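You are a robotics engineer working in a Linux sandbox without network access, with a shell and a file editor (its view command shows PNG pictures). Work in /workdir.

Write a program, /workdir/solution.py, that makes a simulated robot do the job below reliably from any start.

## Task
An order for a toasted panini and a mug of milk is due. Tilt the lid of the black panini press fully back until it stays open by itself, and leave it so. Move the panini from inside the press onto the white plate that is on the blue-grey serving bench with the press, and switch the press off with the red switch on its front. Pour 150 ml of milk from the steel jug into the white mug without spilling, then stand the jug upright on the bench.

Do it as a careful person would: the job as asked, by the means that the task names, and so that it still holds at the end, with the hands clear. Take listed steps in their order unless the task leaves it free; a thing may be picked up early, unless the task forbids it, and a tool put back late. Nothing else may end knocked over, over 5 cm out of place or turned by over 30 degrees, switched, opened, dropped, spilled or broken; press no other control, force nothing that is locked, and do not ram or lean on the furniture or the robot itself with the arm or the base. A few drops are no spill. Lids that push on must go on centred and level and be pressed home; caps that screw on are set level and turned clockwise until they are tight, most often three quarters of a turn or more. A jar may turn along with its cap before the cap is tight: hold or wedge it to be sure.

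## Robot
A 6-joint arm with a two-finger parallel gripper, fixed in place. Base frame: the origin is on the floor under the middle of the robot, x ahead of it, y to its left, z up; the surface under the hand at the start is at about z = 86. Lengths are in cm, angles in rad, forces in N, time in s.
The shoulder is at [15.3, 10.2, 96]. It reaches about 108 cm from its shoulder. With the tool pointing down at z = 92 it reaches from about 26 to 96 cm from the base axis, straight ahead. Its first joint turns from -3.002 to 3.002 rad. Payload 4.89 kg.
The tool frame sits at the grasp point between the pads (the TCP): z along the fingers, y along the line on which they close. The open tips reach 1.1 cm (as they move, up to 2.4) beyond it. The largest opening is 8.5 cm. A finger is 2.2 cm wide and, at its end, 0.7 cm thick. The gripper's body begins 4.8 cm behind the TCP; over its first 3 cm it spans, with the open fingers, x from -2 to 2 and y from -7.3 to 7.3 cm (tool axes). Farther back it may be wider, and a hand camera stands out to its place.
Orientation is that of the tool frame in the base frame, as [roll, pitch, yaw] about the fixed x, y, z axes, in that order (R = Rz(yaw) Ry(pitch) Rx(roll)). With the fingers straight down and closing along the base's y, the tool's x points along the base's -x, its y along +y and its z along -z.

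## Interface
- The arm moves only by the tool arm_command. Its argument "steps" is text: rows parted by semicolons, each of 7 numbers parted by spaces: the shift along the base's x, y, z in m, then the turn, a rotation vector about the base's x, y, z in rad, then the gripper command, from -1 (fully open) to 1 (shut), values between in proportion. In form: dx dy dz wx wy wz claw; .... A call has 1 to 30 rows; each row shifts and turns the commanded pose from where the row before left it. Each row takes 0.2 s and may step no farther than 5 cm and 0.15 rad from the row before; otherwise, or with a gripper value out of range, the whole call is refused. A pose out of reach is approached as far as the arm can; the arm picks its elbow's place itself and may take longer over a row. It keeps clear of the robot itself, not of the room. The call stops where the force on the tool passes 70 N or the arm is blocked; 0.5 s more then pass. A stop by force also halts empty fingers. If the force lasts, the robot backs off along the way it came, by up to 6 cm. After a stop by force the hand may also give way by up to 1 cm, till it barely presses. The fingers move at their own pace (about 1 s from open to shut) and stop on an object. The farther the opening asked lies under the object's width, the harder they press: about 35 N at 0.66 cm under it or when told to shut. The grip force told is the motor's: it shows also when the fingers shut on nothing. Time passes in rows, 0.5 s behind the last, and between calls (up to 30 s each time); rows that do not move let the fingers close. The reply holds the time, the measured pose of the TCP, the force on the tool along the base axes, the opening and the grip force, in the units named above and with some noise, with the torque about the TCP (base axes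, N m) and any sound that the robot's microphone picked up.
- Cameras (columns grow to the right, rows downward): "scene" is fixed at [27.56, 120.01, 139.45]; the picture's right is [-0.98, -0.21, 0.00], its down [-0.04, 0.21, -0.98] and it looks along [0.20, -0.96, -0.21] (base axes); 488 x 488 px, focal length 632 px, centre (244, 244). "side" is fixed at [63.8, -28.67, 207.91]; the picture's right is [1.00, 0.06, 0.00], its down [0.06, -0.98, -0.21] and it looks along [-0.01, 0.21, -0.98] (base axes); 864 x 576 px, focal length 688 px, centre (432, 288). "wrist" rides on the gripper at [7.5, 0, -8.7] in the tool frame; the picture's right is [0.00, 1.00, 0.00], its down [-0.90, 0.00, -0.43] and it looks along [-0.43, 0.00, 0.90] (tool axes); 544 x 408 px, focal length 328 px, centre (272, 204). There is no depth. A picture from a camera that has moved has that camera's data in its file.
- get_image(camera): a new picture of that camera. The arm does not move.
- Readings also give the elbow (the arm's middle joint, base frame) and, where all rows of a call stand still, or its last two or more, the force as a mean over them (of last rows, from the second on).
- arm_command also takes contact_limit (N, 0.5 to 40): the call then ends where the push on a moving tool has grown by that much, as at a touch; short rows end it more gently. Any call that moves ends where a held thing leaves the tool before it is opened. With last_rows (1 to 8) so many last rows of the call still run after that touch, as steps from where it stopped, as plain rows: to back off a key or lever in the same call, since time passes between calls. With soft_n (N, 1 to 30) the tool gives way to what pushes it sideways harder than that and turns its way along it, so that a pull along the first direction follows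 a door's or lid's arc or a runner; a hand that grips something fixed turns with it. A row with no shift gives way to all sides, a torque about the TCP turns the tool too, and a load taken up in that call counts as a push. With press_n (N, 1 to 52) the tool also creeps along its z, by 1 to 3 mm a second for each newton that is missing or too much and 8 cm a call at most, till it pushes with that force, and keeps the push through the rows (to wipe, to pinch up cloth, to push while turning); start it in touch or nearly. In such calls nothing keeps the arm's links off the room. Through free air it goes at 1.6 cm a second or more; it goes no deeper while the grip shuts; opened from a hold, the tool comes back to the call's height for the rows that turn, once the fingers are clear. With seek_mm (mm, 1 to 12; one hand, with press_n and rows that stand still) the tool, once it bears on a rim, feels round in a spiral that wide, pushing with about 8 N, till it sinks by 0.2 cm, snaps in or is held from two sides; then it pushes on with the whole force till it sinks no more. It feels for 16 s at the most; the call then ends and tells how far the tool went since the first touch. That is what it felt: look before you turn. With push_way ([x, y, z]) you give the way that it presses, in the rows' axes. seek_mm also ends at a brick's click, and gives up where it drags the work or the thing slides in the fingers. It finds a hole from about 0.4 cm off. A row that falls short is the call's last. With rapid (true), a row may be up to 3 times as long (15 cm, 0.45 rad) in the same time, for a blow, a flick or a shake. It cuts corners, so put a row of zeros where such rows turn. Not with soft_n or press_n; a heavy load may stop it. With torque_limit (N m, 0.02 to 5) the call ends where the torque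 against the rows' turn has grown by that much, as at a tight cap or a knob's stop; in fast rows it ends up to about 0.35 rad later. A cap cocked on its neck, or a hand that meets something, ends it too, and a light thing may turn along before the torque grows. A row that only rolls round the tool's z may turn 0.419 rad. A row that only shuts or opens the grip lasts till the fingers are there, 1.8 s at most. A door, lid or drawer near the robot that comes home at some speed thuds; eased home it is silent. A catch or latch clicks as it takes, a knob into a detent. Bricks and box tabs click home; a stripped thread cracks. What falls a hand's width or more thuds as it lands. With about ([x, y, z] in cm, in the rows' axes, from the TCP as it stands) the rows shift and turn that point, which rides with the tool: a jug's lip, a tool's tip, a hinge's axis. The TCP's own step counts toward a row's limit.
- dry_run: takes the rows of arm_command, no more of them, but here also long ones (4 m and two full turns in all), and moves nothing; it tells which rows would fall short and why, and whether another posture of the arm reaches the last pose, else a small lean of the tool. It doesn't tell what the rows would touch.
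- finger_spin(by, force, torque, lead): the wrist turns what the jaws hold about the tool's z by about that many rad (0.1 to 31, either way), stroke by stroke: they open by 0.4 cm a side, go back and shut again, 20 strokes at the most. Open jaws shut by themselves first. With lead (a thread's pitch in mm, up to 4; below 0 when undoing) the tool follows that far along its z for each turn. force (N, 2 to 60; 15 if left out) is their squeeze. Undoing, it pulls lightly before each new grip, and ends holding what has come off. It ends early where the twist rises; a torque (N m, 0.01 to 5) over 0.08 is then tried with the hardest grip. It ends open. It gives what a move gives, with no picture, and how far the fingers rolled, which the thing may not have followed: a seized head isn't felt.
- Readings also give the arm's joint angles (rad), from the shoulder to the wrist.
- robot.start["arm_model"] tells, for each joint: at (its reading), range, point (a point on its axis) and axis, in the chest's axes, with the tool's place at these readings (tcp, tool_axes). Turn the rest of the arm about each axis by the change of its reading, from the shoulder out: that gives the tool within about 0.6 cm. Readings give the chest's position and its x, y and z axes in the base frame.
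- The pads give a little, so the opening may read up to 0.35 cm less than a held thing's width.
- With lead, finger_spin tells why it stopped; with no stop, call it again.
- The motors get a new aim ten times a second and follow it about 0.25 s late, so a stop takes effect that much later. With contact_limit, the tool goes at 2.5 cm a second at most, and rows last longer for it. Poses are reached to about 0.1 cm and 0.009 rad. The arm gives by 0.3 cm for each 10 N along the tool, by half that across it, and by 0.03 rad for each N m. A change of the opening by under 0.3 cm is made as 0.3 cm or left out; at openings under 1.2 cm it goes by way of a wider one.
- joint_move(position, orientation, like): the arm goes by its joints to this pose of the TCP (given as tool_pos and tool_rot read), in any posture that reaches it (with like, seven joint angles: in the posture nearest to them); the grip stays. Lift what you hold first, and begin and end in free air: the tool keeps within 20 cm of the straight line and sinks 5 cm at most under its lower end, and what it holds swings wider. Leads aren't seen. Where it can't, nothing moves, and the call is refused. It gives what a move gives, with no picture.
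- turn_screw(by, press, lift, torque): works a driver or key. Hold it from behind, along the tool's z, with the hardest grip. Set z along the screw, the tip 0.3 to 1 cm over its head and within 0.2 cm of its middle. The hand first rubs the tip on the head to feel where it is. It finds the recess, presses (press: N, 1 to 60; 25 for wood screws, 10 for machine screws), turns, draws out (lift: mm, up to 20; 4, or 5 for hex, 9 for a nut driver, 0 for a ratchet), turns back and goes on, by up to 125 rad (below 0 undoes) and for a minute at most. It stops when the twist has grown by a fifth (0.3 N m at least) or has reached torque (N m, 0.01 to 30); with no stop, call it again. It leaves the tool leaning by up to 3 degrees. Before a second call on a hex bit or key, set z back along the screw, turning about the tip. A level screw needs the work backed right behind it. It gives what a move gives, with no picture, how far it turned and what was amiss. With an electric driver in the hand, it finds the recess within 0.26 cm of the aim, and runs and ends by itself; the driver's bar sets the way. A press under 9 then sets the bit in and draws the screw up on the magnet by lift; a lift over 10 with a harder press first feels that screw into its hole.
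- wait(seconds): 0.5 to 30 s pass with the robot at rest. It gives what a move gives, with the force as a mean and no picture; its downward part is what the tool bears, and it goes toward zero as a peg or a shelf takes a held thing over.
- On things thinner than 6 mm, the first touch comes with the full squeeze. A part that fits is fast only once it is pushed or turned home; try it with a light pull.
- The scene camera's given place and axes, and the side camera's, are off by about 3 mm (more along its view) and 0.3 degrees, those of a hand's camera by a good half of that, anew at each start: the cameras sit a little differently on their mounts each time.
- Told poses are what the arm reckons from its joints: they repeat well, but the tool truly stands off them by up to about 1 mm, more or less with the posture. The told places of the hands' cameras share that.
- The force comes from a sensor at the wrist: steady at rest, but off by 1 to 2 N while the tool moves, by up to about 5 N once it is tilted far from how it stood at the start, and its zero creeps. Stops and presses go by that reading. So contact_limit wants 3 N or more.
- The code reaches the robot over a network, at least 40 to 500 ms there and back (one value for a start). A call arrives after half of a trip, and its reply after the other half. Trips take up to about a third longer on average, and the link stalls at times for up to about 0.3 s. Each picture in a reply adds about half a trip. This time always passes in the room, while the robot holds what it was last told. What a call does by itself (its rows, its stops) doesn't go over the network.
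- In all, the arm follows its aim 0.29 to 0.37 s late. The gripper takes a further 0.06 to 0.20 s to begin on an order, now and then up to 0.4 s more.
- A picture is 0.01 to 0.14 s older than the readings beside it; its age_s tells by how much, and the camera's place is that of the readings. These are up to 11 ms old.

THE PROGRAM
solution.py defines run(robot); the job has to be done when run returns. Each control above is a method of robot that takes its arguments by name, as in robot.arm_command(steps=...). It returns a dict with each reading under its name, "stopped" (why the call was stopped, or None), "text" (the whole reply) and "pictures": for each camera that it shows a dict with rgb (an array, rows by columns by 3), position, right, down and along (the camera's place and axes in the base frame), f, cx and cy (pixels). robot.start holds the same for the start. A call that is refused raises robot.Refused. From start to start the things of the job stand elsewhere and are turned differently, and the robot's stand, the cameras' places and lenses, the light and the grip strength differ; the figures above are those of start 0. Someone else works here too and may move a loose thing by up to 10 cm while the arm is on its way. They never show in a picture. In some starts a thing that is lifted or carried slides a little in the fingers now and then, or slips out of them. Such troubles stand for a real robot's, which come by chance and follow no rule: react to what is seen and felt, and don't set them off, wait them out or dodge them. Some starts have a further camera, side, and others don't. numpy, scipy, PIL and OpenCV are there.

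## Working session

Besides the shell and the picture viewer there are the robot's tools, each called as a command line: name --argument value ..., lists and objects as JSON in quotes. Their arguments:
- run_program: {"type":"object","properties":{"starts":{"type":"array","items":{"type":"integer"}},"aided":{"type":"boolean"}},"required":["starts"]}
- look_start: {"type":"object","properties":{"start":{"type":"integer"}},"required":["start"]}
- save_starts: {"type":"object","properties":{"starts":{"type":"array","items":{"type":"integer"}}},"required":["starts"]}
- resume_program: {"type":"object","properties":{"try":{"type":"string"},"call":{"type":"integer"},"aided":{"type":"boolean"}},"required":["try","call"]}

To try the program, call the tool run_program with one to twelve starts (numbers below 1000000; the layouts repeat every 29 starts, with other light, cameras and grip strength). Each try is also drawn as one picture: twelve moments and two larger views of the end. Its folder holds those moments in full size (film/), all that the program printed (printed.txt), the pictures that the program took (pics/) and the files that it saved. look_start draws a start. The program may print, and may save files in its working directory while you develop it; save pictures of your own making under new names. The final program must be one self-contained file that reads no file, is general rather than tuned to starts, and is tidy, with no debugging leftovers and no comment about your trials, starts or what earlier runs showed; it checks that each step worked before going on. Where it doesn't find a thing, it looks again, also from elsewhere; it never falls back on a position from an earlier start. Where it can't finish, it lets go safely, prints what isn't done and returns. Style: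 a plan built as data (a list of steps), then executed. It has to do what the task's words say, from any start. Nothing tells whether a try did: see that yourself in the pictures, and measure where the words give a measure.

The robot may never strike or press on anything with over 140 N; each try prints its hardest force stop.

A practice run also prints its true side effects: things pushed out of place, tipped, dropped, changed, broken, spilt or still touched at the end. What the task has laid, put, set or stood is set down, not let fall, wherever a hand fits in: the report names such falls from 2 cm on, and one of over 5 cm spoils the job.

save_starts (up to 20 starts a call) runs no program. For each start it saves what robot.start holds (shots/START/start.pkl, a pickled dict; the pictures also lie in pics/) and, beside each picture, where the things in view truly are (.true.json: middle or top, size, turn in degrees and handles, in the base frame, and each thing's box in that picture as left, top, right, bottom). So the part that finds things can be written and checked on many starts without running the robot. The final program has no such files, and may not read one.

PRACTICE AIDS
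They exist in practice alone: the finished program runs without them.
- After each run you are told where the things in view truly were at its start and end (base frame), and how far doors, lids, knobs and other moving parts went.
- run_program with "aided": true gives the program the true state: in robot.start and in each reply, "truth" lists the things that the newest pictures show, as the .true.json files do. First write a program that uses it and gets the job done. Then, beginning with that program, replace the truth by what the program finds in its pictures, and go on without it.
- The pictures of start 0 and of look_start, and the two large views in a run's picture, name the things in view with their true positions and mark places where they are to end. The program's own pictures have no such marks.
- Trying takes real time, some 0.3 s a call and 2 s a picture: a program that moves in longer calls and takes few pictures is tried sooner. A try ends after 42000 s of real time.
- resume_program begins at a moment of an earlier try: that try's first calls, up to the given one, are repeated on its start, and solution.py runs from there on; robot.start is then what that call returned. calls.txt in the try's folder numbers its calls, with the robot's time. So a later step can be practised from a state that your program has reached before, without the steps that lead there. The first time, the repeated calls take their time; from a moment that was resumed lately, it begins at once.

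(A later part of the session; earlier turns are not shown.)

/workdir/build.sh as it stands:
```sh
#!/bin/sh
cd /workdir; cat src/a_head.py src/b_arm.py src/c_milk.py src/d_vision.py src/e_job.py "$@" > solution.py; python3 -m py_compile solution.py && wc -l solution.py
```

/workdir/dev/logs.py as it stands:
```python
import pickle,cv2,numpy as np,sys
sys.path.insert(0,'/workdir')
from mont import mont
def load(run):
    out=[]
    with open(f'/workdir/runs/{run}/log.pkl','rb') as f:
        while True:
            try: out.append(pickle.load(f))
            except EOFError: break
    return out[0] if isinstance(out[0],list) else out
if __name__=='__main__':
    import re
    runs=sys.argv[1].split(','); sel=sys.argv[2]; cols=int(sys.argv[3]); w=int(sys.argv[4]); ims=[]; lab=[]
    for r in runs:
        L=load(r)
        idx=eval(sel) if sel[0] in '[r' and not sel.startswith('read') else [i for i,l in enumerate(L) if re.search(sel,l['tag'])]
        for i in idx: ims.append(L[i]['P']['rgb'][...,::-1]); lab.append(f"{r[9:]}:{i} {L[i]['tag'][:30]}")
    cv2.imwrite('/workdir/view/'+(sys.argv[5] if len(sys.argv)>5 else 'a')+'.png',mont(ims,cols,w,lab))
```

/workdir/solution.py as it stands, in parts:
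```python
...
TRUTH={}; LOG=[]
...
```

```bash
cd /workdir && ./build.sh && awk 'length>120{print FILENAME": "FNR": "length}' solution.py; python3 -m pyflakes solution.py 2>&1 | head; python3 - <<'EOF'
import ast,re
s=open('/workdir/solution.py').read()
t=ast.parse(s)
names=[n.name for n in ast.walk(t) if isinstance(n,(ast.FunctionDef,ast.ClassDef))]
for n in t.body:
    if isinstance(n,ast.Assign):
        for x in ast.walk(n.targets[0]):
            if isinstance(x,ast.Name): names.append(x.id)
for n in set(names):
    if len(re.findall(r'\b'+n+r'\b',s))<2: print('unused',n)
print(re.findall(r'open\(|pickle|truth|TRUTH',s))
EOF
timeout 550 python3 dev/t_cycle.py 5 2>&1 | tail -32
```

```text
1544 solution.py
python3.13: No module named pyflakes
unused __matmul__
unused run
unused __call__
['open(']
0 v4 az-152 l2 e15 n23 > d3 e18 n10 t0.5 | v4 az-162 l2 e16 n7 > d2 e18 n9 t0.1 | v4 az-167 l2 e16 n8 > d2 e18 n7 t0.2
1 v4 az22 l2 e13 n20 > d2 e10 n8 t0.7 | v4 az19 l2 e13 n9 > d2 e10 n9 t0.3 | v4 az18 l2 e13 n7 > d2 e10 n7 t0.3
2 v4 az-149 l4 e25 n22 > d13 e19 n14 t2.1 | v4 az-148 l4 e25 n16 > d14 e19 n14 t1.4 | v4 az-148 l4 e25 n16 > d13 e21 n15 t1.5
3 v4 az-91 l2 e24 n51 > d3 e23 n9 t0.5 | v4 az-84 l2 e23 n9 > d2 e23 n10 t0.1 | v4 az-84 l2 e23 n7 > d4 e23 n8 t0.1
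4 v4 az-81 l2 e23 n58 > d2 e23 n10 t1.0 | v4 az-81 l2 e23 n7 > d3 e23 n9 t0.2 | v4 az-81 l2 e23 n9 > d4 e23 n8 t0.2
5 v4 az-105 l2 e12 n17 > d3 e12 n9 t0.3 | v4 az-105 l2 e12 n8 > d2 e12 n10 t0.2 | v4 az-107 l2 e13 n8 > d4 e16 n8 t0.2
6 v4 az-165 l2 e18 n32 > d1 e19 n7 t0.6 | v4 az-168 l2 e18 n6 > d1 e19 n6 t0.2 | v4 az-169 l2 e18 n8 > d4 e19 n8 t0.2
7 v4 az-97 l2 e12 n14 > d3 e15 n8 t0.2 | v4 az-112 l2 e15 n12 > d1 e15 n10 t0.2 | v4 az-112 l2 e15 n8 > d3 e17 n7 t0.2
8 v4 az-109 l2 e11 n10 > d4 e15 n8 t0.2 | v4 az-126 l2 e13 n9 > d2 e15 n10 t0.3 | v4 az-128 l2 e14 n7 > d3 e17 n8 t0.3
9 v4 az-80 l2 e15 n51 > d2 e16 n10 t0.9 | v4 az-89 l2 e16 n6 > d4 e16 n8 t0.2 | v4 az-89 l2 e16 n8 > d4 e16 n8 t0.2
10 v4 az-78 l2 e21 n20 > d2 e20 n11 t0.3 | v4 az-73 l2 e20 n9 > d3 e20 n9 t0.2 | v4 az-85 l2 e22 n8 > d4 e22 n8 t0.2
11 v4 az-132 l2 e18 n54 > d3 e17 n9 t0.6 | v4 az-119 l2 e16 n13 > d2 e17 n10 t0.2 | v4 az-118 l2 e16 n9 > d3 e20 n7 t0.2
12 v4 az-87 l2 e18 n31 > d3 e19 n9 t0.5 | v4 az-93 l2 e19 n8 > d4 e19 n8 t0.2 | v4 az-93 l2 e19 n8 > d4 e19 n8 t0.2
13 v4 az-94 l2 e14 n19 > d1 e14 n10 t0.1 | v4 az-91 l2 e14 n9 > d2 e16 n9 t0.1 | v4 az-103 l2 e16 n9 > d4 e16 n8 t0.1
14 v4 az-135 l2 e18 n46 > d3 e18 n9 t0.7 | v4 az-134 l2 e18 n8 > d2 e20 n7 t0.2 | v4 az-140 l2 e19 n9 > d4 e18 n8 t0.2
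15 v4 az-83 l2 e17 n15 > d3 e15 n11 t0.2 | v4 az-71 l2 e15 n9 > d4 e15 n8 t0.2 | v4 az-74 l2 e16 n8 > d3 e12 n8 t0.2
16 v4 az-125 l2 e12 n28 > d3 e13 n9 t0.3 | v4 az-118 l2 e11 n7 > d2 e13 n10 t0.2 | v4 az-121 l2 e12 n6 > d3 e15 n7 t0.2
17 v4 az9 l2 e14 n27 > d3 e11 n8 t1.0 | v4 az13 l2 e14 n8 > d4 e14 n11 t0.5 | v4 az14 l2 e14 n8 > d3 e11 n7 t0.4
18 v4 az-229 l2 e18 n36 > d4 e22 n8 t1.5 | v4 az133 l2 e19 n8 > d4 e22 n11 t0.2 | v4 az131 l2 e19 n8 > d4 e22 n8 t0.2
19 v4 az3 l2 e9 n32 > d8 e9 n11 t0.7 | v4 az41 l2 e11 n13 > d4 e9 n11 t0.3 | v4 az42 l2 e11 n8 > d3 e9 n7 t0.2
20 v3 az-79 l2 e19 n21 > d2 e20 n10 t0.1 | v4 az-88 l2 e20 n7 > d2 e20 n10 t0.1 | v4 az-88 l2 e20 n6 > d4 e20 n8 t0.1
21 v4 az-66 l2 e10 n21 > d2 e9 n10 t0.2 | v4 az-65 l2 e9 n8 > d5 e11 n14 t0.1 | v4 az-68 l2 e10 n9 > d4 e11 n8 t0.1
22 v4 az-98 l2 e13 n27 > d3 e13 n9 t0.3 | v4 az-100 l2 e13 n8 > d4 e17 n8 t0.2 | v4 az-120 l2 e17 n10 > d3 e19 n7 t0.1
23 v4 az-105 l2 e12 n36 > d3 e14 n10 t0.5 | v4 az-114 l2 e14 n7 > d3 e17 n10 t0.2 | v4 az-125 l2 e15 n8 > d4 e19 n8 t0.2
24 v4 az19 l2 e13 n64 > d2 e11 n7 t1.1 | v4 az16 l2 e13 n7 > d2 e11 n7 t0.1 | v4 az18 l2 e13 n9 > d2 e11 n7 t0.2
25 v4 az-141 l2 e21 n36 > d4 e21 n8 t0.7 | v4 az-143 l2 e21 n8 > d2 e21 n10 t0.3 | v4 az-139 l2 e21 n7 > d4 e21 n8 t0.3
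26 v4 az-99 l2 e21 n46 > d5 e20 n14 t0.9 | v4 az-98 l2 e20 n9 > d3 e20 n9 t0.2 | v4 az-94 l2 e20 n7 > d4 e20 n8 t0.2
27 v4 az-52 l2 e19 n19 > d2 e19 n10 t0.4 | v4 az-53 l2 e19 n9 > d3 e21 n9 t0.2 | v4 az-64 l2 e21 n7 > d4 e21 n8 t0.2
28 v4 az-118 l2 e14 n31 > d4 e18 n8 t0.4 | v4 az-119 l2 e15 n8 > d2 e14 n10 t0.2 | v4 az-111 l2 e13 n6 > d3 e16 n7 t0.2
```

```bash
cd /workdir && cp solution.py final_v3.py && md5sum solution.py
```

```text
65cdc491dea4a59c1c8f02b9a831693b  solution.py
```

run_program --starts '[175,176,177,178,179,180,181,182,183,184,185,186]'

```text
start 175: the program ran to its end; ended at 260 s after 128 calls; force stops 0; side effects: none; picture: runs/050_start175/film.png
truly, at the start (base frame, cm): panini press lid middle [90.4, -7.0, 97.9], turned to 11.5 degrees (shut 0.0, open 100.0); cheese panini middle [88.0, -7.0, 93.6], turned 0.0 degrees; side plate middle [38.5, -29.1, 87.0], turned -95.0 degrees; panini press switch middle [77.9, -18.0, 88.7], turned to 7.0 degrees (shut -7.0, open 7.0); steel milk jug middle [38.9, 15.4, 91.5], turned -145.0 degrees; mug middle [50.5, -0.5, 90.7], turned 57.0 degrees; serving bench top [70.0, -58.3, 86.0], turned -90.0 degrees
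truly, at the end (base frame, cm): panini press lid middle [107.8, -7.0, 106.1], turned to 100.0 degrees (shut 0.0, open 100.0); cheese panini middle [38.8, -29.0, 89.7], turned 0.0 degrees; side plate middle [38.5, -29.1, 87.0], turned -95.0 degrees; panini press switch middle [77.9, -18.0, 88.8], turned to -7.0 degrees (shut -7.0, open 7.0); steel milk jug middle [36.4, -5.5, 91.5], turned -163.0 degrees; mug middle [50.5, -0.5, 90.7], turned 57.0 degrees; serving bench top [70.0, -58.3, 86.0], turned -90.0 degrees; tongs middle [64.0, -8.6, 87.5], turned -90.0 degrees
truly, parts that move: panini press lid turns from 0 (shut) to 100 (open) degrees: 11.5 at the start, 11.5 to 100 on the way, 100 at the end; panini press switch turns from -7 (shut) to 7 (open) degrees: 7 at the start, -7 to 7 on the way, -7 at the end; spray bottle trigger turns from 0 (shut) to 20 (open) degrees: -0 at the start, -0 to -0 on the way, -0 at the end
done: align the camera
done: find the things on the bench
done: tilt the lid fully back
done: move the panini onto the plate
done: switch the press off
done: pour the milk into the mug
done: stand the jug on the bench
done: take the hand clear
The mug holds about 155 ml.

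start 176: the program ran to its end; ended at 353 s after 191 calls; force stops 0; side effects: none; picture: runs/050_start176/film.png
truly, at the start (base frame, cm): panini press lid middle [90.4, -7.0, 97.9], turned to 11.5 degrees (shut 0.0, open 100.0); cheese panini middle [88.0, -7.0, 93.6], turned 0.0 degrees; side plate middle [43.5, -29.8, 87.0], turned 134.0 degrees; panini press switch middle [77.9, -18.0, 88.7], turned to 7.0 degrees (shut -7.0, open 7.0); steel milk jug middle [35.2, 15.6, 91.5], turned -26.0 degrees; mug middle [44.2, 0.0, 90.7], turned 92.0 degrees; serving bench top [70.0, -58.3, 86.0], turned -90.0 degrees
truly, at the end (base frame, cm): panini press lid middle [107.8, -7.0, 106.1], turned to 100.0 degrees (shut 0.0, open 100.0); cheese panini middle [43.5, -29.2, 89.7], turned 1.0 degrees; side plate middle [43.5, -29.8, 87.0], turned 134.0 degrees; panini press switch middle [78.0, -18.1, 88.8], turned to -7.0 degrees (shut -7.0, open 7.0); steel milk jug middle [32.4, -10.6, 91.5], turned -132.0 degrees; mug middle [44.2, 0.0, 90.7], turned 92.0 degrees; serving bench top [70.0, -58.3, 86.0], turned -90.0 degrees; tongs middle [64.0, -8.6, 87.5], turned -90.0 degrees
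truly, parts that move: panini press lid turns from 0 (shut) to 100 (open) degrees: 11.5 at the start, 11.5 to 100 on the way, 100 at the end; panini press switch turns from -7 (shut) to 7 (open) degrees: 7 at the start, -7 to 7 on the way, -7 at the end
done: align the camera
done: find the things on the bench
done: tilt the lid fully back
done: move the panini onto the plate
done: switch the press off
pour the milk into the mug: the jug has slid in the fingers
done: pour the milk into the mug
done: stand the jug on the bench
done: take the hand clear
The mug holds about 149 ml.

start 177: the program ran to its end; ended at 254 s after 127 calls; force stops 0; side effects: none; picture: runs/050_start177/film.png
truly, at the start (base frame, cm): panini press lid middle [90.4, -12.0, 97.9], turned to 11.5 degrees (shut 0.0, open 100.0); cheese panini middle [88.0, -12.0, 93.6], turned 0.0 degrees; side plate middle [46.4, -30.6, 87.0], turned 1.0 degrees; panini press switch middle [77.9, -23.0, 88.7], turned to 7.0 degrees (shut -7.0, open 7.0); steel milk jug middle [52.0, 28.7, 91.5], turned -95.0 degrees; mug middle [44.9, -10.0, 90.7], turned -23.0 degrees; serving bench top [70.0, -63.3, 86.0], turned -90.0 degrees
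truly, at the end (base frame, cm): panini press lid middle [107.8, -12.0, 106.1], turned to 100.0 degrees (shut 0.0, open 100.0); cheese panini middle [46.5, -30.4, 89.7], turned -15.0 degrees; side plate middle [46.4, -30.6, 87.0], turned 1.0 degrees; panini press switch middle [77.9, -23.0, 88.8], turned to -7.0 degrees (shut -7.0, open 7.0); steel milk jug middle [49.0, 4.3, 91.5], turned 57.0 degrees; mug middle [44.8, -10.0, 90.7], turned -23.0 degrees; serving bench top [70.0, -63.3, 86.0], turned -90.0 degrees; tongs middle [64.0, -13.6, 87.5], turned -90.0 degrees; paper napkin middle [67.1, 20.8, 86.4], its own corners [[59.5, 29.2, 86.4], [58.7, 13.2, 86.4], [74.7, 12.4, 86.4], [75.5, 28.4, 86.4]], 100% lying open; paper napkin middle [67.7, 20.8, 86.2], its own corners [[60.0, 29.1, 86.2], [59.4, 13.1, 86.2], [75.4, 12.5, 86.2], [76.0, 28.5, 86.2]], 100% lying open; paper napkin middle [67.4, 21.2, 86.3], its own corners [[59.3, 29.1, 86.3], [59.5, 13.1, 86.3], [75.5, 13.3, 86.3], [75.3, 29.3, 86.3]], 100% lying open; paper napkin middle [68.0, 21.2, 86.2], its own corners [[59.7, 28.9, 86.2], [60.3, 12.9, 86.2], [76.3, 13.5, 86.2], [75.7, 29.5, 86.2]], 100% lying open; napkin tray middle [68.0, 21.0, 87.1], turned -90.0 degrees
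truly, parts that move: panini press lid turns from 0 (shut) to 100 (open) degrees: 11.5 at the start, 11.5 to 100 on the way, 100 at the end; panini press switch turns from -7 (shut) to 7 (open) degrees: 7 at the start, -7 to 7 on the way, -7 at the end
done: align the camera
done: find the things on the bench
done: tilt the lid fully back
done: move the panini onto the plate
done: switch the press off
done: pour the milk into the mug
done: stand the jug on the bench
done: take the hand clear
The mug holds about 146 ml.

start 178: the program ran to its end; ended at 414 s after 217 calls; force stops 0; side effects: none; picture: runs/050_start178/film.png
truly, at the start (base frame, cm): panini press lid middle [95.4, -12.0, 97.9], turned to 11.5 degrees (shut 0.0, open 100.0); cheese panini middle [93.0, -12.0, 93.6], turned 0.0 degrees; side plate middle [40.6, -35.0, 87.0], turned 91.0 degrees; panini press switch middle [82.9, -23.0, 88.7], turned to 7.0 degrees (shut -7.0, open 7.0); steel milk jug middle [54.3, 13.8, 91.5], turned -113.0 degrees; mug middle [58.4, -32.5, 90.7], turned -80.0 degrees; serving bench top [75.0, -63.3, 86.0], turned -90.0 degrees
truly, at the end (base frame, cm): panini press lid middle [112.8, -12.0, 106.1], turned to 100.0 degrees (shut 0.0, open 100.0); cheese panini middle [86.9, -21.2, 93.7], turned 5.0 degrees; side plate middle [40.6, -35.0, 87.0], turned 91.0 degrees; panini press switch middle [82.9, -23.0, 88.7], turned to 7.0 degrees (shut -7.0, open 7.0); steel milk jug middle [54.3, 13.8, 91.5], turned -113.0 degrees; mug middle [58.4, -32.5, 90.7], turned -80.0 degrees; serving bench top [75.0, -63.3, 86.0], turned -90.0 degrees; tongs middle [69.0, -13.6, 87.5], turned -90.0 degrees
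truly, parts that move: panini press lid turns from 0 (shut) to 100 (open) degrees: 11.5 at the start, 11.5 to 100 on the way, 100 at the end; panini press switch turns from -7 (shut) to 7 (open) degrees: 7 at the start, 7 to 7 on the way, 7 at the end; spray bottle trigger turns from 0 (shut) to 20 (open) degrees: -0 at the start, -0 to -0 on the way, -0 at the end
done: align the camera
done: find the things on the bench
done: tilt the lid fully back
move the panini onto the plate: a move was stopped: stopped in row 9: the held thing left the tool; the commanded pose is now the measured one
move the panini onto the plate: the panini was not found
move the panini onto the plate: the panini has moved
move the panini onto the plate: the panini has moved
move the panini onto the plate: the panini was not found
move the panini onto the plate: the panini was not found
move the panini onto the plate: the panini has moved
move the panini onto the plate: the panini has moved
move the panini onto the plate: the panini was not found
NOT DONE: move the panini onto the plate; switch the press off; pour the milk into the mug; stand the jug on the bench; take the hand clear

start 179: the program ran to its end; ended at 239 s after 129 calls; force stops 0; side effects: none; picture: runs/050_start179/film.png
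truly, at the start (base frame, cm): panini press lid middle [90.4, -2.0, 97.9], turned to 11.5 degrees (shut 0.0, open 100.0); cheese panini middle [88.0, -2.0, 93.6], turned 0.0 degrees; side plate middle [45.4, -29.3, 87.0], turned -12.0 degrees; panini press switch middle [77.9, -13.0, 88.7], turned to 7.0 degrees (shut -7.0, open 7.0); steel milk jug middle [45.4, 33.4, 91.5], turned 27.0 degrees; mug middle [33.3, 12.7, 90.7], turned -146.0 degrees; serving bench top [70.0, -53.3, 86.0], turned -90.0 degrees
truly, at the end (base frame, cm): panini press lid middle [107.8, -2.0, 106.1], turned to 100.0 degrees (shut 0.0, open 100.0); cheese panini middle [45.6, -29.1, 89.7], turned 0.0 degrees; side plate middle [45.4, -29.3, 87.0], turned -12.0 degrees; panini press switch middle [77.9, -13.0, 88.8], turned to -7.0 degrees (shut -7.0, open 7.0); steel milk jug middle [40.6, 27.7, 91.5], turned 62.0 degrees; mug middle [33.3, 12.7, 90.7], turned -146.0 degrees; serving bench top [70.0, -53.3, 86.0], turned -90.0 degrees; tongs middle [64.0, -3.6, 87.5], turned -90.0 degrees; loyalty card middle [61.5, -25.5, 86.0], turned -87.0 degrees
truly, parts that move: panini press lid turns from 0 (shut) to 100 (open) degrees: 11.5 at the start, 11.5 to 100 on the way, 100 at the end; panini press switch turns from -7 (shut) to 7 (open) degrees: 7 at the start, -7 to 7 on the way, -7 at the end; spray bottle trigger turns from 0 (shut) to 20 (open) degrees: -0 at the start, -0 to -0 on the way, -0 at the end
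done: align the camera
done: find the things on the bench
done: tilt the lid fully back
done: move the panini onto the plate
done: switch the press off
done: pour the milk into the mug
done: stand the jug on the bench
done: take the hand clear
The mug holds about 153 ml.

start 180: the program ran to its end; ended at 245 s after 121 calls; force stops 0; side effects: none; picture: runs/050_start180/film.png
truly, at the start (base frame, cm): panini press lid middle [90.4, -2.0, 97.9], turned to 11.5 degrees (shut 0.0, open 100.0); cheese panini middle [88.0, -2.0, 93.6], turned 0.0 degrees; side plate middle [40.6, -28.9, 87.0], turned 129.0 degrees; panini press switch middle [77.9, -13.0, 88.7], turned to 7.0 degrees (shut -7.0, open 7.0); steel milk jug middle [41.1, 22.7, 91.5], turned -93.0 degrees; mug middle [40.7, -8.4, 90.7], turned 168.0 degrees; serving bench top [70.0, -53.3, 86.0], turned -90.0 degrees
truly, at the end (base frame, cm): panini press lid middle [107.8, -2.0, 106.1], turned to 100.0 degrees (shut 0.0, open 100.0); cheese panini middle [40.6, -28.8, 89.7], turned -44.0 degrees; side plate middle [40.6, -28.9, 87.0], turned 129.0 degrees; panini press switch middle [77.9, -13.0, 88.8], turned to -7.0 degrees (shut -7.0, open 7.0); steel milk jug middle [44.9, 6.8, 91.5], turned 83.0 degrees; mug middle [40.7, -8.4, 90.7], turned 168.0 degrees; serving bench top [70.0, -53.3, 86.0], turned -90.0 degrees; tongs middle [64.0, -3.6, 87.5], turned -90.0 degrees; loyalty card middle [61.5, -25.5, 86.0], turned -87.0 degrees
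truly, parts that move: panini press lid turns from 0 (shut) to 100 (open) degrees: 11.5 at the start, 11.5 to 100 on the way, 100 at the end; panini press switch turns from -7 (shut) to 7 (open) degrees: 7 at the start, -7 to 7 on the way, -7 at the end; spray bottle trigger turns from 0 (shut) to 20 (open) degrees: -0 at the start, -0 to -0 on the way, -0 at the end
done: align the camera
done: find the things on the bench
done: tilt the lid fully back
done: move the panini onto the plate
done: switch the press off
done: pour the milk into the mug
done: stand the jug on the bench
done: take the hand clear
The mug holds about 151 ml.

start 181: the program ran to its end; ended at 232 s after 124 calls; force stops 0; side effects: none; picture: runs/050_start181/film.png
truly, at the start (base frame, cm): panini press lid middle [90.4, -7.0, 97.9], turned to 11.5 degrees (shut 0.0, open 100.0); cheese panini middle [88.0, -7.0, 93.6], turned 0.0 degrees; side plate middle [38.6, -29.6, 87.0], turned 15.0 degrees; panini press switch middle [77.9, -18.0, 88.7], turned to 7.0 degrees (shut -7.0, open 7.0); steel milk jug middle [33.1, 18.7, 91.5], turned 113.0 degrees; mug middle [36.8, -4.3, 90.7], turned -151.0 degrees; serving bench top [70.0, -58.3, 86.0], turned -90.0 degrees
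truly, at the end (base frame, cm): panini press lid middle [107.8, -7.0, 106.1], turned to 100.0 degrees (shut 0.0, open 100.0); cheese panini middle [38.5, -29.3, 89.7], turned -29.0 degrees; side plate middle [38.6, -29.6, 87.0], turned 15.0 degrees; panini press switch middle [77.9, -18.1, 88.8], turned to -7.0 degrees (shut -7.0, open 7.0); steel milk jug middle [38.6, 12.2, 91.5], turned 86.0 degrees; mug middle [36.8, -4.3, 90.7], turned -151.0 degrees; serving bench top [70.0, -58.3, 86.0], turned -90.0 degrees; tongs middle [64.0, -8.6, 87.5], turned -90.0 degrees
truly, parts that move: panini press lid turns from 0 (shut) to 100 (open) degrees: 11.5 at the start, 11.5 to 100 on the way, 100 at the end; panini press switch turns from -7 (shut) to 7 (open) degrees: 7 at the start, -7 to 7 on the way, -7 at the end
done: align the camera
done: find the things on the bench
done: tilt the lid fully back
done: move the panini onto the plate
done: switch the press off
done: pour the milk into the mug
done: stand the jug on the bench
done: take the hand clear
The mug holds about 150 ml.

start 182: the program ran to its end; ended at 252 s after 127 calls; force stops 0; side effects: none; picture: runs/050_start182/film.png
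truly, at the start (base frame, cm): panini press lid middle [85.4, -12.0, 97.9], turned to 11.5 degrees (shut 0.0, open 100.0); cheese panini middle [83.0, -12.0, 93.6], turned 0.0 degrees; side plate middle [31.1, -36.8, 87.0], turned -84.0 degrees; panini press switch middle [72.9, -23.0, 88.7], turned to 7.0 degrees (shut -7.0, open 7.0); steel milk jug middle [40.7, 4.0, 91.5], turned 59.0 degrees; mug middle [30.4, -16.9, 90.7], turned -79.0 degrees; serving bench top [65.0, -63.3, 86.0], turned -90.0 degrees
truly, at the end (base frame, cm): panini press lid middle [102.8, -12.0, 106.1], turned to 100.0 degrees (shut 0.0, open 100.0); cheese panini middle [30.9, -36.6, 89.7], turned 61.0 degrees; side plate middle [31.1, -36.8, 87.0], turned -84.0 degrees; panini press switch middle [72.9, -23.0, 88.8], turned to -7.0 degrees (shut -7.0, open 7.0); steel milk jug middle [38.1, -4.9, 91.5], turned 63.0 degrees; mug middle [30.4, -16.9, 90.7], turned -79.0 degrees; tongs middle [59.0, -13.6, 87.5], turned -90.0 degrees; paper napkin middle [62.1, 20.8, 86.4], its own corners [[54.5, 29.2, 86.4], [53.7, 13.2, 86.4], [69.7, 12.4, 86.4], [70.5, 28.4, 86.4]], 100% lying open; paper napkin middle [62.7, 20.8, 86.2], its own corners [[55.0, 29.1, 86.2], [54.4, 13.1, 86.2], [70.4, 12.5, 86.2], [71.0, 28.5, 86.2]], 100% lying open; paper napkin middle [62.4, 21.2, 86.3], its own corners [[54.3, 29.1, 86.3], [54.5, 13.1, 86.3], [70.5, 13.3, 86.3], [70.3, 29.3, 86.3]], 100% lying open; paper napkin middle [63.0, 21.2, 86.2], its own corners [[54.7, 28.9, 86.2], [55.3, 12.9, 86.2], [71.3, 13.5, 86.2], [70.7, 29.5, 86.2]], 100% lying open; napkin tray middle [63.0, 21.0, 87.1], turned -90.0 degrees
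truly, parts that move: panini press lid turns from 0 (shut) to 100 (open) degrees: 11.5 at the start, 11.5 to 100 on the way, 100 at the end; panini press switch turns from -7 (shut) to 7 (open) degrees: 7 at the start, -7 to 7 on the way, -7 at the end; spray bottle trigger turns from 0 (shut) to 20 (open) degrees: -0 at the start, -0 to -0 on the way, -0 at the end
done: align the camera
done: find the things on the bench
done: tilt the lid fully back
done: move the panini onto the plate
done: switch the press off
done: pour the milk into the mug
done: stand the jug on the bench
done: take the hand clear
The mug holds about 148 ml.

start 183: the program ran to its end; ended at 263 s after 153 calls; force stops 0; side effects: none; picture: runs/050_start183/film.png
truly, at the start (base frame, cm): panini press lid middle [90.4, -7.0, 97.9], turned to 11.5 degrees (shut 0.0, open 100.0); cheese panini middle [88.0, -7.0, 93.6], turned 0.0 degrees; side plate middle [41.0, -32.5, 87.0], turned -97.0 degrees; panini press switch middle [77.9, -18.0, 88.7], turned to 7.0 degrees (shut -7.0, open 7.0); steel milk jug middle [40.6, 10.4, 91.5], turned -81.0 degrees; mug middle [35.6, -11.1, 90.7], turned -56.0 degrees; serving bench top [70.0, -58.3, 86.0], turned -90.0 degrees
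truly, at the end (base frame, cm): panini press lid middle [107.9, -7.0, 106.1], turned to 100.0 degrees (shut 0.0, open 100.0); cheese panini middle [41.4, -32.3, 89.7], turned -29.0 degrees; side plate middle [41.0, -32.5, 87.0], turned -97.0 degrees; steel milk jug middle [44.4, 0.5, 91.5], turned 64.0 degrees; mug middle [35.6, -11.1, 90.7], turned -56.0 degrees; serving bench top [70.0, -58.3, 86.0], turned -90.0 degrees; tongs middle [64.0, -8.6, 87.5], turned -90.0 degrees
truly, parts that move: panini press lid turns from 0 (shut) to 100 (open) degrees: 11.5 at the start, 11.5 to 100 on the way, 100 at the end; panini press switch turns from -7 (shut) to 7 (open) degrees: 7 at the start, -7 to 7 on the way, -7 at the end; spray bottle trigger turns from 0 (shut) to 20 (open) degrees: -0 at the start, -0 to -0 on the way, -0 at the end
done: align the camera
done: find the things on the bench
done: tilt the lid fully back
done: move the panini onto the plate
done: switch the press off
pour the milk into the mug: the jug has slid in the fingers
done: pour the milk into the mug
done: stand the jug on the bench
done: take the hand clear
The mug holds about 147 ml.

start 184: the program ran to its end; ended at 246 s after 125 calls; force stops 0; side effects: none; picture: runs/050_start184/film.png
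truly, at the start (base frame, cm): panini press lid middle [90.4, -12.0, 97.9], turned to 11.5 degrees (shut 0.0, open 100.0); cheese panini middle [88.0, -12.0, 93.6], turned 0.0 degrees; side plate middle [46.1, -38.7, 87.0], turned 106.0 degrees; panini press switch middle [77.9, -23.0, 88.7], turned to 7.0 degrees (shut -7.0, open 7.0); steel milk jug middle [42.0, 13.9, 91.5], turned 156.0 degrees; mug middle [43.8, -16.6, 90.7], turned -57.0 degrees; serving bench top [70.0, -63.3, 86.0], turned -90.0 degrees
truly, at the end (base frame, cm): panini press lid middle [107.8, -12.0, 106.1], turned to 100.0 degrees (shut 0.0, open 100.0); cheese panini middle [46.3, -38.7, 89.7], turned 15.0 degrees; side plate middle [46.1, -38.7, 87.0], turned 106.0 degrees; panini press switch middle [78.0, -23.1, 88.8], turned to -7.0 degrees (shut -7.0, open 7.0); steel milk jug middle [48.8, -1.3, 91.5], turned 56.0 degrees; mug middle [43.8, -16.6, 90.7], turned -57.0 degrees; serving bench top [70.0, -63.3, 86.0], turned -90.0 degrees; tongs middle [64.0, -13.6, 87.5], turned -90.0 degrees; paper napkin middle [67.1, 20.8, 86.4], its own corners [[59.5, 29.2, 86.4], [58.7, 13.2, 86.4], [74.7, 12.4, 86.4], [75.5, 28.4, 86.4]], 100% lying open; paper napkin middle [67.7, 20.8, 86.2], its own corners [[60.0, 29.1, 86.2], [59.4, 13.1, 86.2], [75.4, 12.5, 86.2], [76.0, 28.5, 86.2]], 100% lying open; paper napkin middle [67.4, 21.2, 86.3], its own corners [[59.3, 29.0, 86.3], [59.5, 13.0, 86.3], [75.5, 13.3, 86.3], [75.3, 29.3, 86.3]], 100% lying open; paper napkin middle [68.0, 21.2, 86.2], its own corners [[59.7, 28.9, 86.2], [60.3, 12.9, 86.2], [76.3, 13.5, 86.2], [75.7, 29.5, 86.2]], 100% lying open; napkin tray middle [68.0, 21.0, 87.1], turned -90.0 degrees
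truly, parts that move: panini press lid turns from 0 (shut) to 100 (open) degrees: 11.5 at the start, 11.5 to 100 on the way, 100 at the end; panini press switch turns from -7 (shut) to 7 (open) degrees: 7 at the start, -7 to 7 on the way, -7 at the end; spray bottle trigger turns from 0 (shut) to 20 (open) degrees: -0 at the start, -0 to -0 on the way, -0 at the end
done: align the camera
done: find the things on the bench
done: tilt the lid fully back
done: move the panini onto the plate
done: switch the press off
done: pour the milk into the mug
done: stand the jug on the bench
done: take the hand clear
The mug holds about 149 ml.

start 185: the program ran to its end; ended at 240 s after 127 calls; force stops 0; side effects: none; picture: runs/050_start185/film.png
truly, at the start (base frame, cm): panini press lid middle [90.4, -12.0, 97.9], turned to 11.5 degrees (shut 0.0, open 100.0); cheese panini middle [88.0, -12.0, 93.6], turned 0.0 degrees; side plate middle [38.7, -32.9, 87.0], turned -1.0 degrees; panini press switch middle [77.9, -23.0, 88.7], turned to 7.0 degrees (shut -7.0, open 7.0); steel milk jug middle [47.2, 15.5, 91.5], turned -147.0 degrees; mug middle [42.4, -4.4, 90.7], turned -96.0 degrees; serving bench top [70.0, -63.3, 86.0], turned -90.0 degrees
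truly, at the end (base frame, cm): panini press lid middle [107.8, -12.0, 106.1], turned to 100.0 degrees (shut 0.0, open 100.0); cheese panini middle [38.8, -32.8, 89.7], turned 15.0 degrees; side plate middle [38.7, -32.9, 87.0], turned -1.0 degrees; steel milk jug middle [49.6, 8.5, 91.5], turned 73.0 degrees; mug middle [42.4, -4.4, 90.7], turned -96.0 degrees; serving bench top [70.0, -63.3, 86.0], turned -90.0 degrees; tongs middle [64.0, -13.6, 87.5], turned -90.0 degrees; paper napkin middle [67.1, 20.8, 86.4], its own corners [[59.5, 29.2, 86.4], [58.7, 13.2, 86.4], [74.7, 12.4, 86.4], [75.5, 28.4, 86.4]], 100% lying open; paper napkin middle [67.7, 20.8, 86.2], its own corners [[60.0, 29.1, 86.2], [59.4, 13.1, 86.2], [75.4, 12.5, 86.2], [76.0, 28.5, 86.2]], 100% lying open; paper napkin middle [67.4, 21.2, 86.3], its own corners [[59.3, 29.0, 86.3], [59.5, 13.0, 86.3], [75.5, 13.3, 86.3], [75.3, 29.3, 86.3]], 100% lying open; paper napkin middle [68.0, 21.2, 86.2], its own corners [[59.7, 28.9, 86.2], [60.3, 12.9, 86.2], [76.3, 13.5, 86.2], [75.7, 29.5, 86.2]], 100% lying open; napkin tray middle [68.0, 21.0, 87.1], turned -90.0 degrees
truly, parts that move: panini press lid turns from 0 (shut) to 100 (open) degrees: 11.5 at the start, 11.5 to 100 on the way, 100 at the end; panini press switch turns from -7 (shut) to 7 (open) degrees: 7 at the start, -7 to 7 on the way, -7 at the end; spray bottle trigger turns from 0 (shut) to 20 (open) degrees: -0 at the start, -0 to -0 on the way, -0 at the end
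done: align the camera
done: find the things on the bench
done: tilt the lid fully back
done: move the panini onto the plate
done: switch the press off
done: pour the milk into the mug
done: stand the jug on the bench
done: take the hand clear
The mug holds about 151 ml.

start 186: the program ran to its end; ended at 348 s after 225 calls; force stops 0; side effects: none; picture: runs/050_start186/film.png
truly, at the start (base frame, cm): panini press lid middle [85.4, -7.0, 97.9], turned to 11.5 degrees (shut 0.0, open 100.0); cheese panini middle [83.0, -7.0, 93.6], turned 0.0 degrees; side plate middle [37.3, -27.2, 87.0], turned 178.0 degrees; panini press switch middle [72.9, -18.0, 88.7], turned to 7.0 degrees (shut -7.0, open 7.0); steel milk jug middle [41.0, 31.6, 91.5], turned -11.0 degrees; mug middle [45.9, -0.5, 90.7], turned -143.0 degrees; serving bench top [65.0, -58.3, 86.0], turned -90.0 degrees
truly, at the end (base frame, cm): panini press lid middle [102.9, -7.0, 106.1], turned to 100.0 degrees (shut 0.0, open 100.0); cheese panini middle [37.3, -27.0, 89.7], turned 5.0 degrees; side plate middle [37.3, -27.1, 87.0], turned 177.0 degrees; panini press switch middle [73.0, -18.1, 88.8], turned to -7.0 degrees (shut -7.0, open 7.0); steel milk jug middle [45.5, 15.7, 91.5], turned 99.0 degrees; mug middle [45.9, -0.5, 90.7], turned -143.0 degrees; serving bench top [65.0, -58.3, 86.0], turned -90.0 degrees; tongs middle [59.0, -8.6, 87.5], turned -90.0 degrees; paper napkin middle [62.1, 25.8, 86.4], its own corners [[54.5, 34.2, 86.4], [53.7, 18.2, 86.4], [69.7, 17.4, 86.4], [70.5, 33.4, 86.4]], 100% lying open; paper napkin middle [62.7, 25.8, 86.2], its own corners [[55.0, 34.1, 86.2], [54.4, 18.1, 86.2], [70.4, 17.5, 86.2], [71.0, 33.5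, 86.2]], 100% lying open; paper napkin middle [62.4, 26.2, 86.3], its own corners [[54.3, 34.0, 86.3], [54.5, 18.1, 86.3], [70.5, 18.3, 86.3], [70.3, 34.3, 86.3]], 100% lying open; paper napkin middle [63.0, 26.2, 86.2], its own corners [[54.7, 33.9, 86.2], [55.3, 17.9, 86.2], [71.3, 18.5, 86.2], [70.7, 34.5, 86.2]], 100% lying open; napkin tray middle [63.0, 26.0, 87.1], turned -90.0 degrees
truly, parts that move: panini press lid turns from 0 (shut) to 100 (open) degrees: 11.5 at the start, 11.5 to 100 on the way, 100 at the end; panini press switch turns from -7 (shut) to 7 (open) degrees: 7 at the start, -7 to 7 on the way, -7 at the end; spray bottle trigger turns from 0 (shut) to 20 (open) degrees: -0 at the start, -0 to -0 on the way, -0 at the end
done: align the camera
done: find the things on the bench
done: tilt the lid fully back
move the panini onto the plate: a move was stopped: stopped in row 4: the held thing left the tool; the commanded pose is now the measured one
move the panini onto the plate: a move was stopped: stopped in row 5: the held thing left the tool; the commanded pose is now the measured one
done: move the panini onto the plate
done: switch the press off
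pour the milk into the mug: the jug has slid in the fingers
done: pour the milk into the mug
done: stand the jug on the bench
done: take the hand clear
The mug holds about 150 ml.
```

View /workdir/runs/050_start178/film.png

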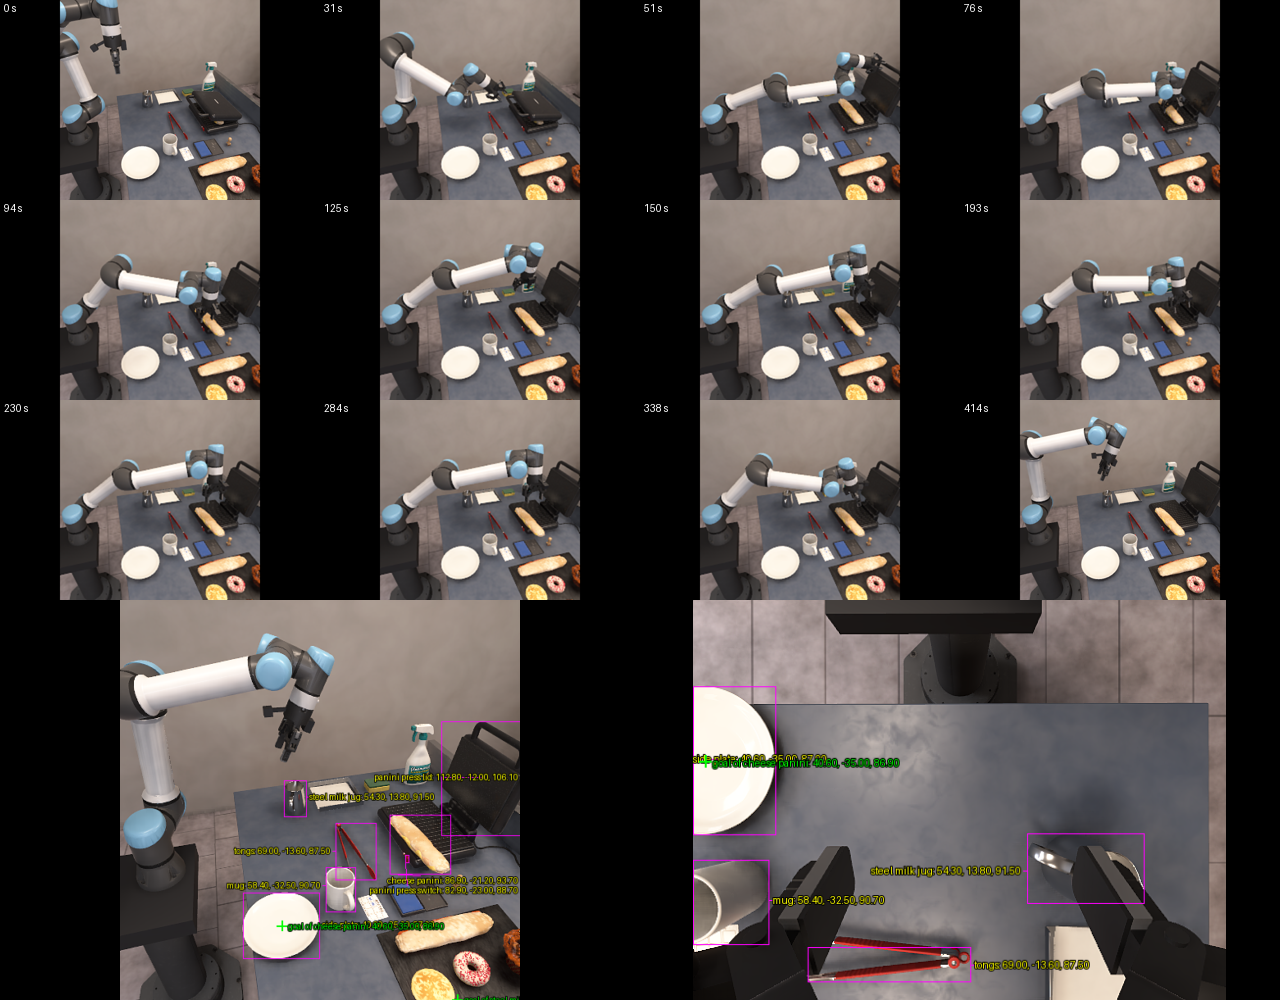

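```bash
cd /workdir; md5sum solution.py final_v3.py; sed -n 1,110p runs/050_start178/calls.txt | awk '{printf "%s:%s:%s ", $1,$2,substr($4,1,3)}'; echo; ls runs/050_start178/pics | head -30; ls runs/050_start178/pics | wc -l; cat dev/env.py; cat dev/t_169.py | head -40; cat mont.py
```

```text
65cdc491dea4a59c1c8f02b9a831693b  solution.py
65cdc491dea4a59c1c8f02b9a831693b  final_v3.py
1:1.9:arm 2:2.3:get 3:4.2:arm 4:4.5:get 5:6.5:arm 6:6.8:get 7:8.6:arm 8:10.7:arm 9:11.1:get 10:13.6:arm 11:14.0:get 12:16.5:arm 13:16.8:get 14:24.5:arm 15:24.9:get 16:26.7:arm 17:27.1:get 18:31.3:arm 19:32.7:arm 20:36.8:arm 21:38.5:arm 22:45.6:arm 23:49.3:arm 24:51.2:wai 25:53.2:arm 26:57.1:arm 27:57.5:get 28:60.9:arm 29:61.3:get 30:65.2:arm 31:65.6:get 32:67.3:arm 33:67.7:get 34:68.4:get 35:70.3:arm 36:70.7:get 37:72.5:arm 38:73.0:get 39:76.3:arm 40:78.0:arm 41:79.6:arm 42:81.0:wai 43:82.5:arm 44:85.1:arm 45:86.5:wai 46:88.4:arm 47:91.1:arm 48:93.5:wai 49:95.4:arm 50:97.0:arm 51:98.7:arm 52:102.4:arm 53:102.8:get 54:106.7:arm 55:107.1:get 56:113.5:arm 57:113.9:get 58:115.8:arm 59:116.2:get 60:118.0:arm 61:118.4:get 62:124.8:arm 63:125.2:get 64:127.2:arm 65:127.6:get 66:134.0:arm 67:134.4:get 68:140.9:arm 69:141.2:get 70:147.4:arm 71:147.8:get 72:149.7:arm 73:150.0:get 74:152.0:arm 75:152.5:get 76:154.6:arm 77:155.0:get 78:159.0:arm 79:159.4:get 80:163.3:arm 81:163.7:get 82:165.5:arm 83:165.9:get 84:168.0:arm 85:168.3:get 86:170.5:arm 87:170.9:get 88:172.8:arm 89:173.2:get 90:175.1:arm 91:175.4:get 92:181.7:arm 93:182.0:get 94:185.9:arm 95:186.3:get 96:190.4:arm 97:190.7:get 98:192.9:arm 99:193.3:get 100:195.1:arm 101:195.5:get 102:197.3:arm 103:197.7:get 104:204.0:arm 105:204.4:get 106:210.8:arm 107:211.2:get 108:217.4:arm 109:217.8:get 110:221.6:arm 
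000_scene.json
000_scene.png
000_side.json
000_side.png
000_wrist.json
000_wrist.png
002_wrist.json
002_wrist.png
004_wrist.json
004_wrist.png
007_wrist.json
007_wrist.png
010_wrist.json
010_wrist.png
013_wrist.json
013_wrist.png
015_wrist.json
015_wrist.png
018_wrist.json
018_wrist.png
020_wrist.json
020_wrist.png
035_wrist.json
035_wrist.png
037_wrist.json
037_wrist.png
040_wrist.json
040_wrist.png
042_wrist.json
042_wrist.png
200
import sys,glob,os,re,time
sys.path.insert(0,'/workdir/dev'); os.chdir('/workdir')
from logs import load,mont
for _f in ['src/a_head.py','src/b_arm.py','src/c_milk.py']+(['src/d_vision.py'] if os.path.exists('src/d_vision.py') else []): exec(compile(open(_f).read(),_f,'exec'))
exec(open('dev/hook.py').read().split('class Spy')[0])
def runs(*pre): return [os.path.basename(r) for p in pre for r in sorted(glob.glob(f'runs/{p}_*')) if os.path.exists(r+'/log.pkl')]
def entries(pat,*pre):
    for r in runs(*pre):
        for i,l in enumerate(load(r)):
            if re.search(pat,l['tag']): l['name']=f'{r[:3]}_{r[9:]}:{i}'; yield l
def view(l,off=0): return View(l['P'],Pose(l['p'],l['R']),Pose(l.get('mount',CAMERA_PLACE)-off,CAMERA_AXES),l['width'],l['held'],Pose(*l['grasp']))
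def proj(P,X):
    d=np.asarray(X,float)-P['position']; z=d@P['along']
    return np.stack([P['cx']+P['f']*(d@P['right'])/z,P['cy']+P['f']*(d@P['down'])/z],-1)-.5
def rect(P,pose,half,s=20,gain=1.):
    g=np.arange(-half,half,1/s); X=pose(np.stack(np.broadcast_arrays(g[None,:],-g[:,None],0.),-1))
    uv=proj(P,X).astype(np.float32); return np.clip(cv2.remap(P['rgb'][...,::-1].copy(),uv[...,0],uv[...,1],cv2.INTER_CUBIC)*gain,0,255).astype(np.uint8)
def save(ims,cols,w=None,lab=None,name='a'): cv2.imwrite(f'view/{name}.png',mont(ims,cols,w,lab))
def draw(l,pts,z=1,im=None,col=(0,255,0)):
    if im is None: im=cv2.resize(l['P']['rgb'][...,::-1].copy(),None,fx=z,fy=z,interpolation=cv2.INTER_CUBIC)
    for u,v in (proj(l['P'],pts).reshape(-1,2)+.5)*z-.5:
        if abs(u)<5000 and abs(v)<5000: cv2.circle(im,(int(round(u)),int(round(v))),1,col,-1)
    return im
exec(open('/workdir/dev/env.py').read())
exec(open('src/e_job.py').read())
import json
from PIL import Image
def picture(f):
    j=json.load(open(f)); P={k:(np.array(v) if isinstance(v,list) else v) for k,v in j.items()}
    P['rgb']=np.array(Image.open(f.replace('.json','.png')).convert('RGB')); return P
def as_view(P):
    cam=Pose(P['position'],np.column_stack([P['right'],P['down'],P['along']])); m=Pose(CAMERA_PLACE,CAMERA_AXES)
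    return View(P,cam@m.inverse(),m,7.5,None,Pose())
ims=[];labs=[]
for seq in ((114,121,123,128),(151,157,159,164),(185,190,192,196)):
    seat=None
    for n in seq:
        P=picture('runs/045_start169/pics/%03d_wrist.json'%n); v=as_view(P)
        if seat is None:
            new=seat0=jug_in_hand(v,JUG_GRIP.inverse(),False)
        else: new=jug_in_hand(v,seat,True)
        if new is None: print(n,None); new=seat
        d=seat0.inverse()@new; w=v.tool@new
        print(n,'slide',(d([0,0,7])-[0,0,7]).round(2),(Rotation.from_matrix(d.rot).as_rotvec()/DEG).round(0),'world',w.pos.round(1),'axis',w.rot[:,2].round(2),round(w.yaw/DEG),'tool',v.tool.pos.round(1))
        seat=new
        ims.append(draw({'P':P},w(jug_rim(around(90))[0]))); labs.append(n)
save(ims,4,480,labs)
import sys,cv2,numpy as np
def mont(ims,cols,w=None,labels=None):
    h0,w0=ims[0].shape[:2]
    w=w or w0; h=int(h0*w/w0)
    out=[]
    for i,im in enumerate(ims):
        im=cv2.resize(im,(w,h),interpolation=cv2.INTER_AREA if w<w0 else cv2.INTER_CUBIC).copy()
        if labels: cv2.putText(im,str(labels[i]),(4,16),0,0.55,(0,255,255),2)
        out.append(im)
    while len(out)%cols: out.append(np.zeros_like(out[0]))
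    return np.vstack([np.hstack(out[i:i+cols]) for i in range(0,len(out),cols)])
if __name__=='__main__':
    o,cols,w=sys.argv[1],int(sys.argv[2]),int(sys.argv[3]); fs=sys.argv[4:]
    cv2.imwrite(o,mont([cv2.imread(f) for f in fs],cols,w,[f[-26:] for f in fs]))
```

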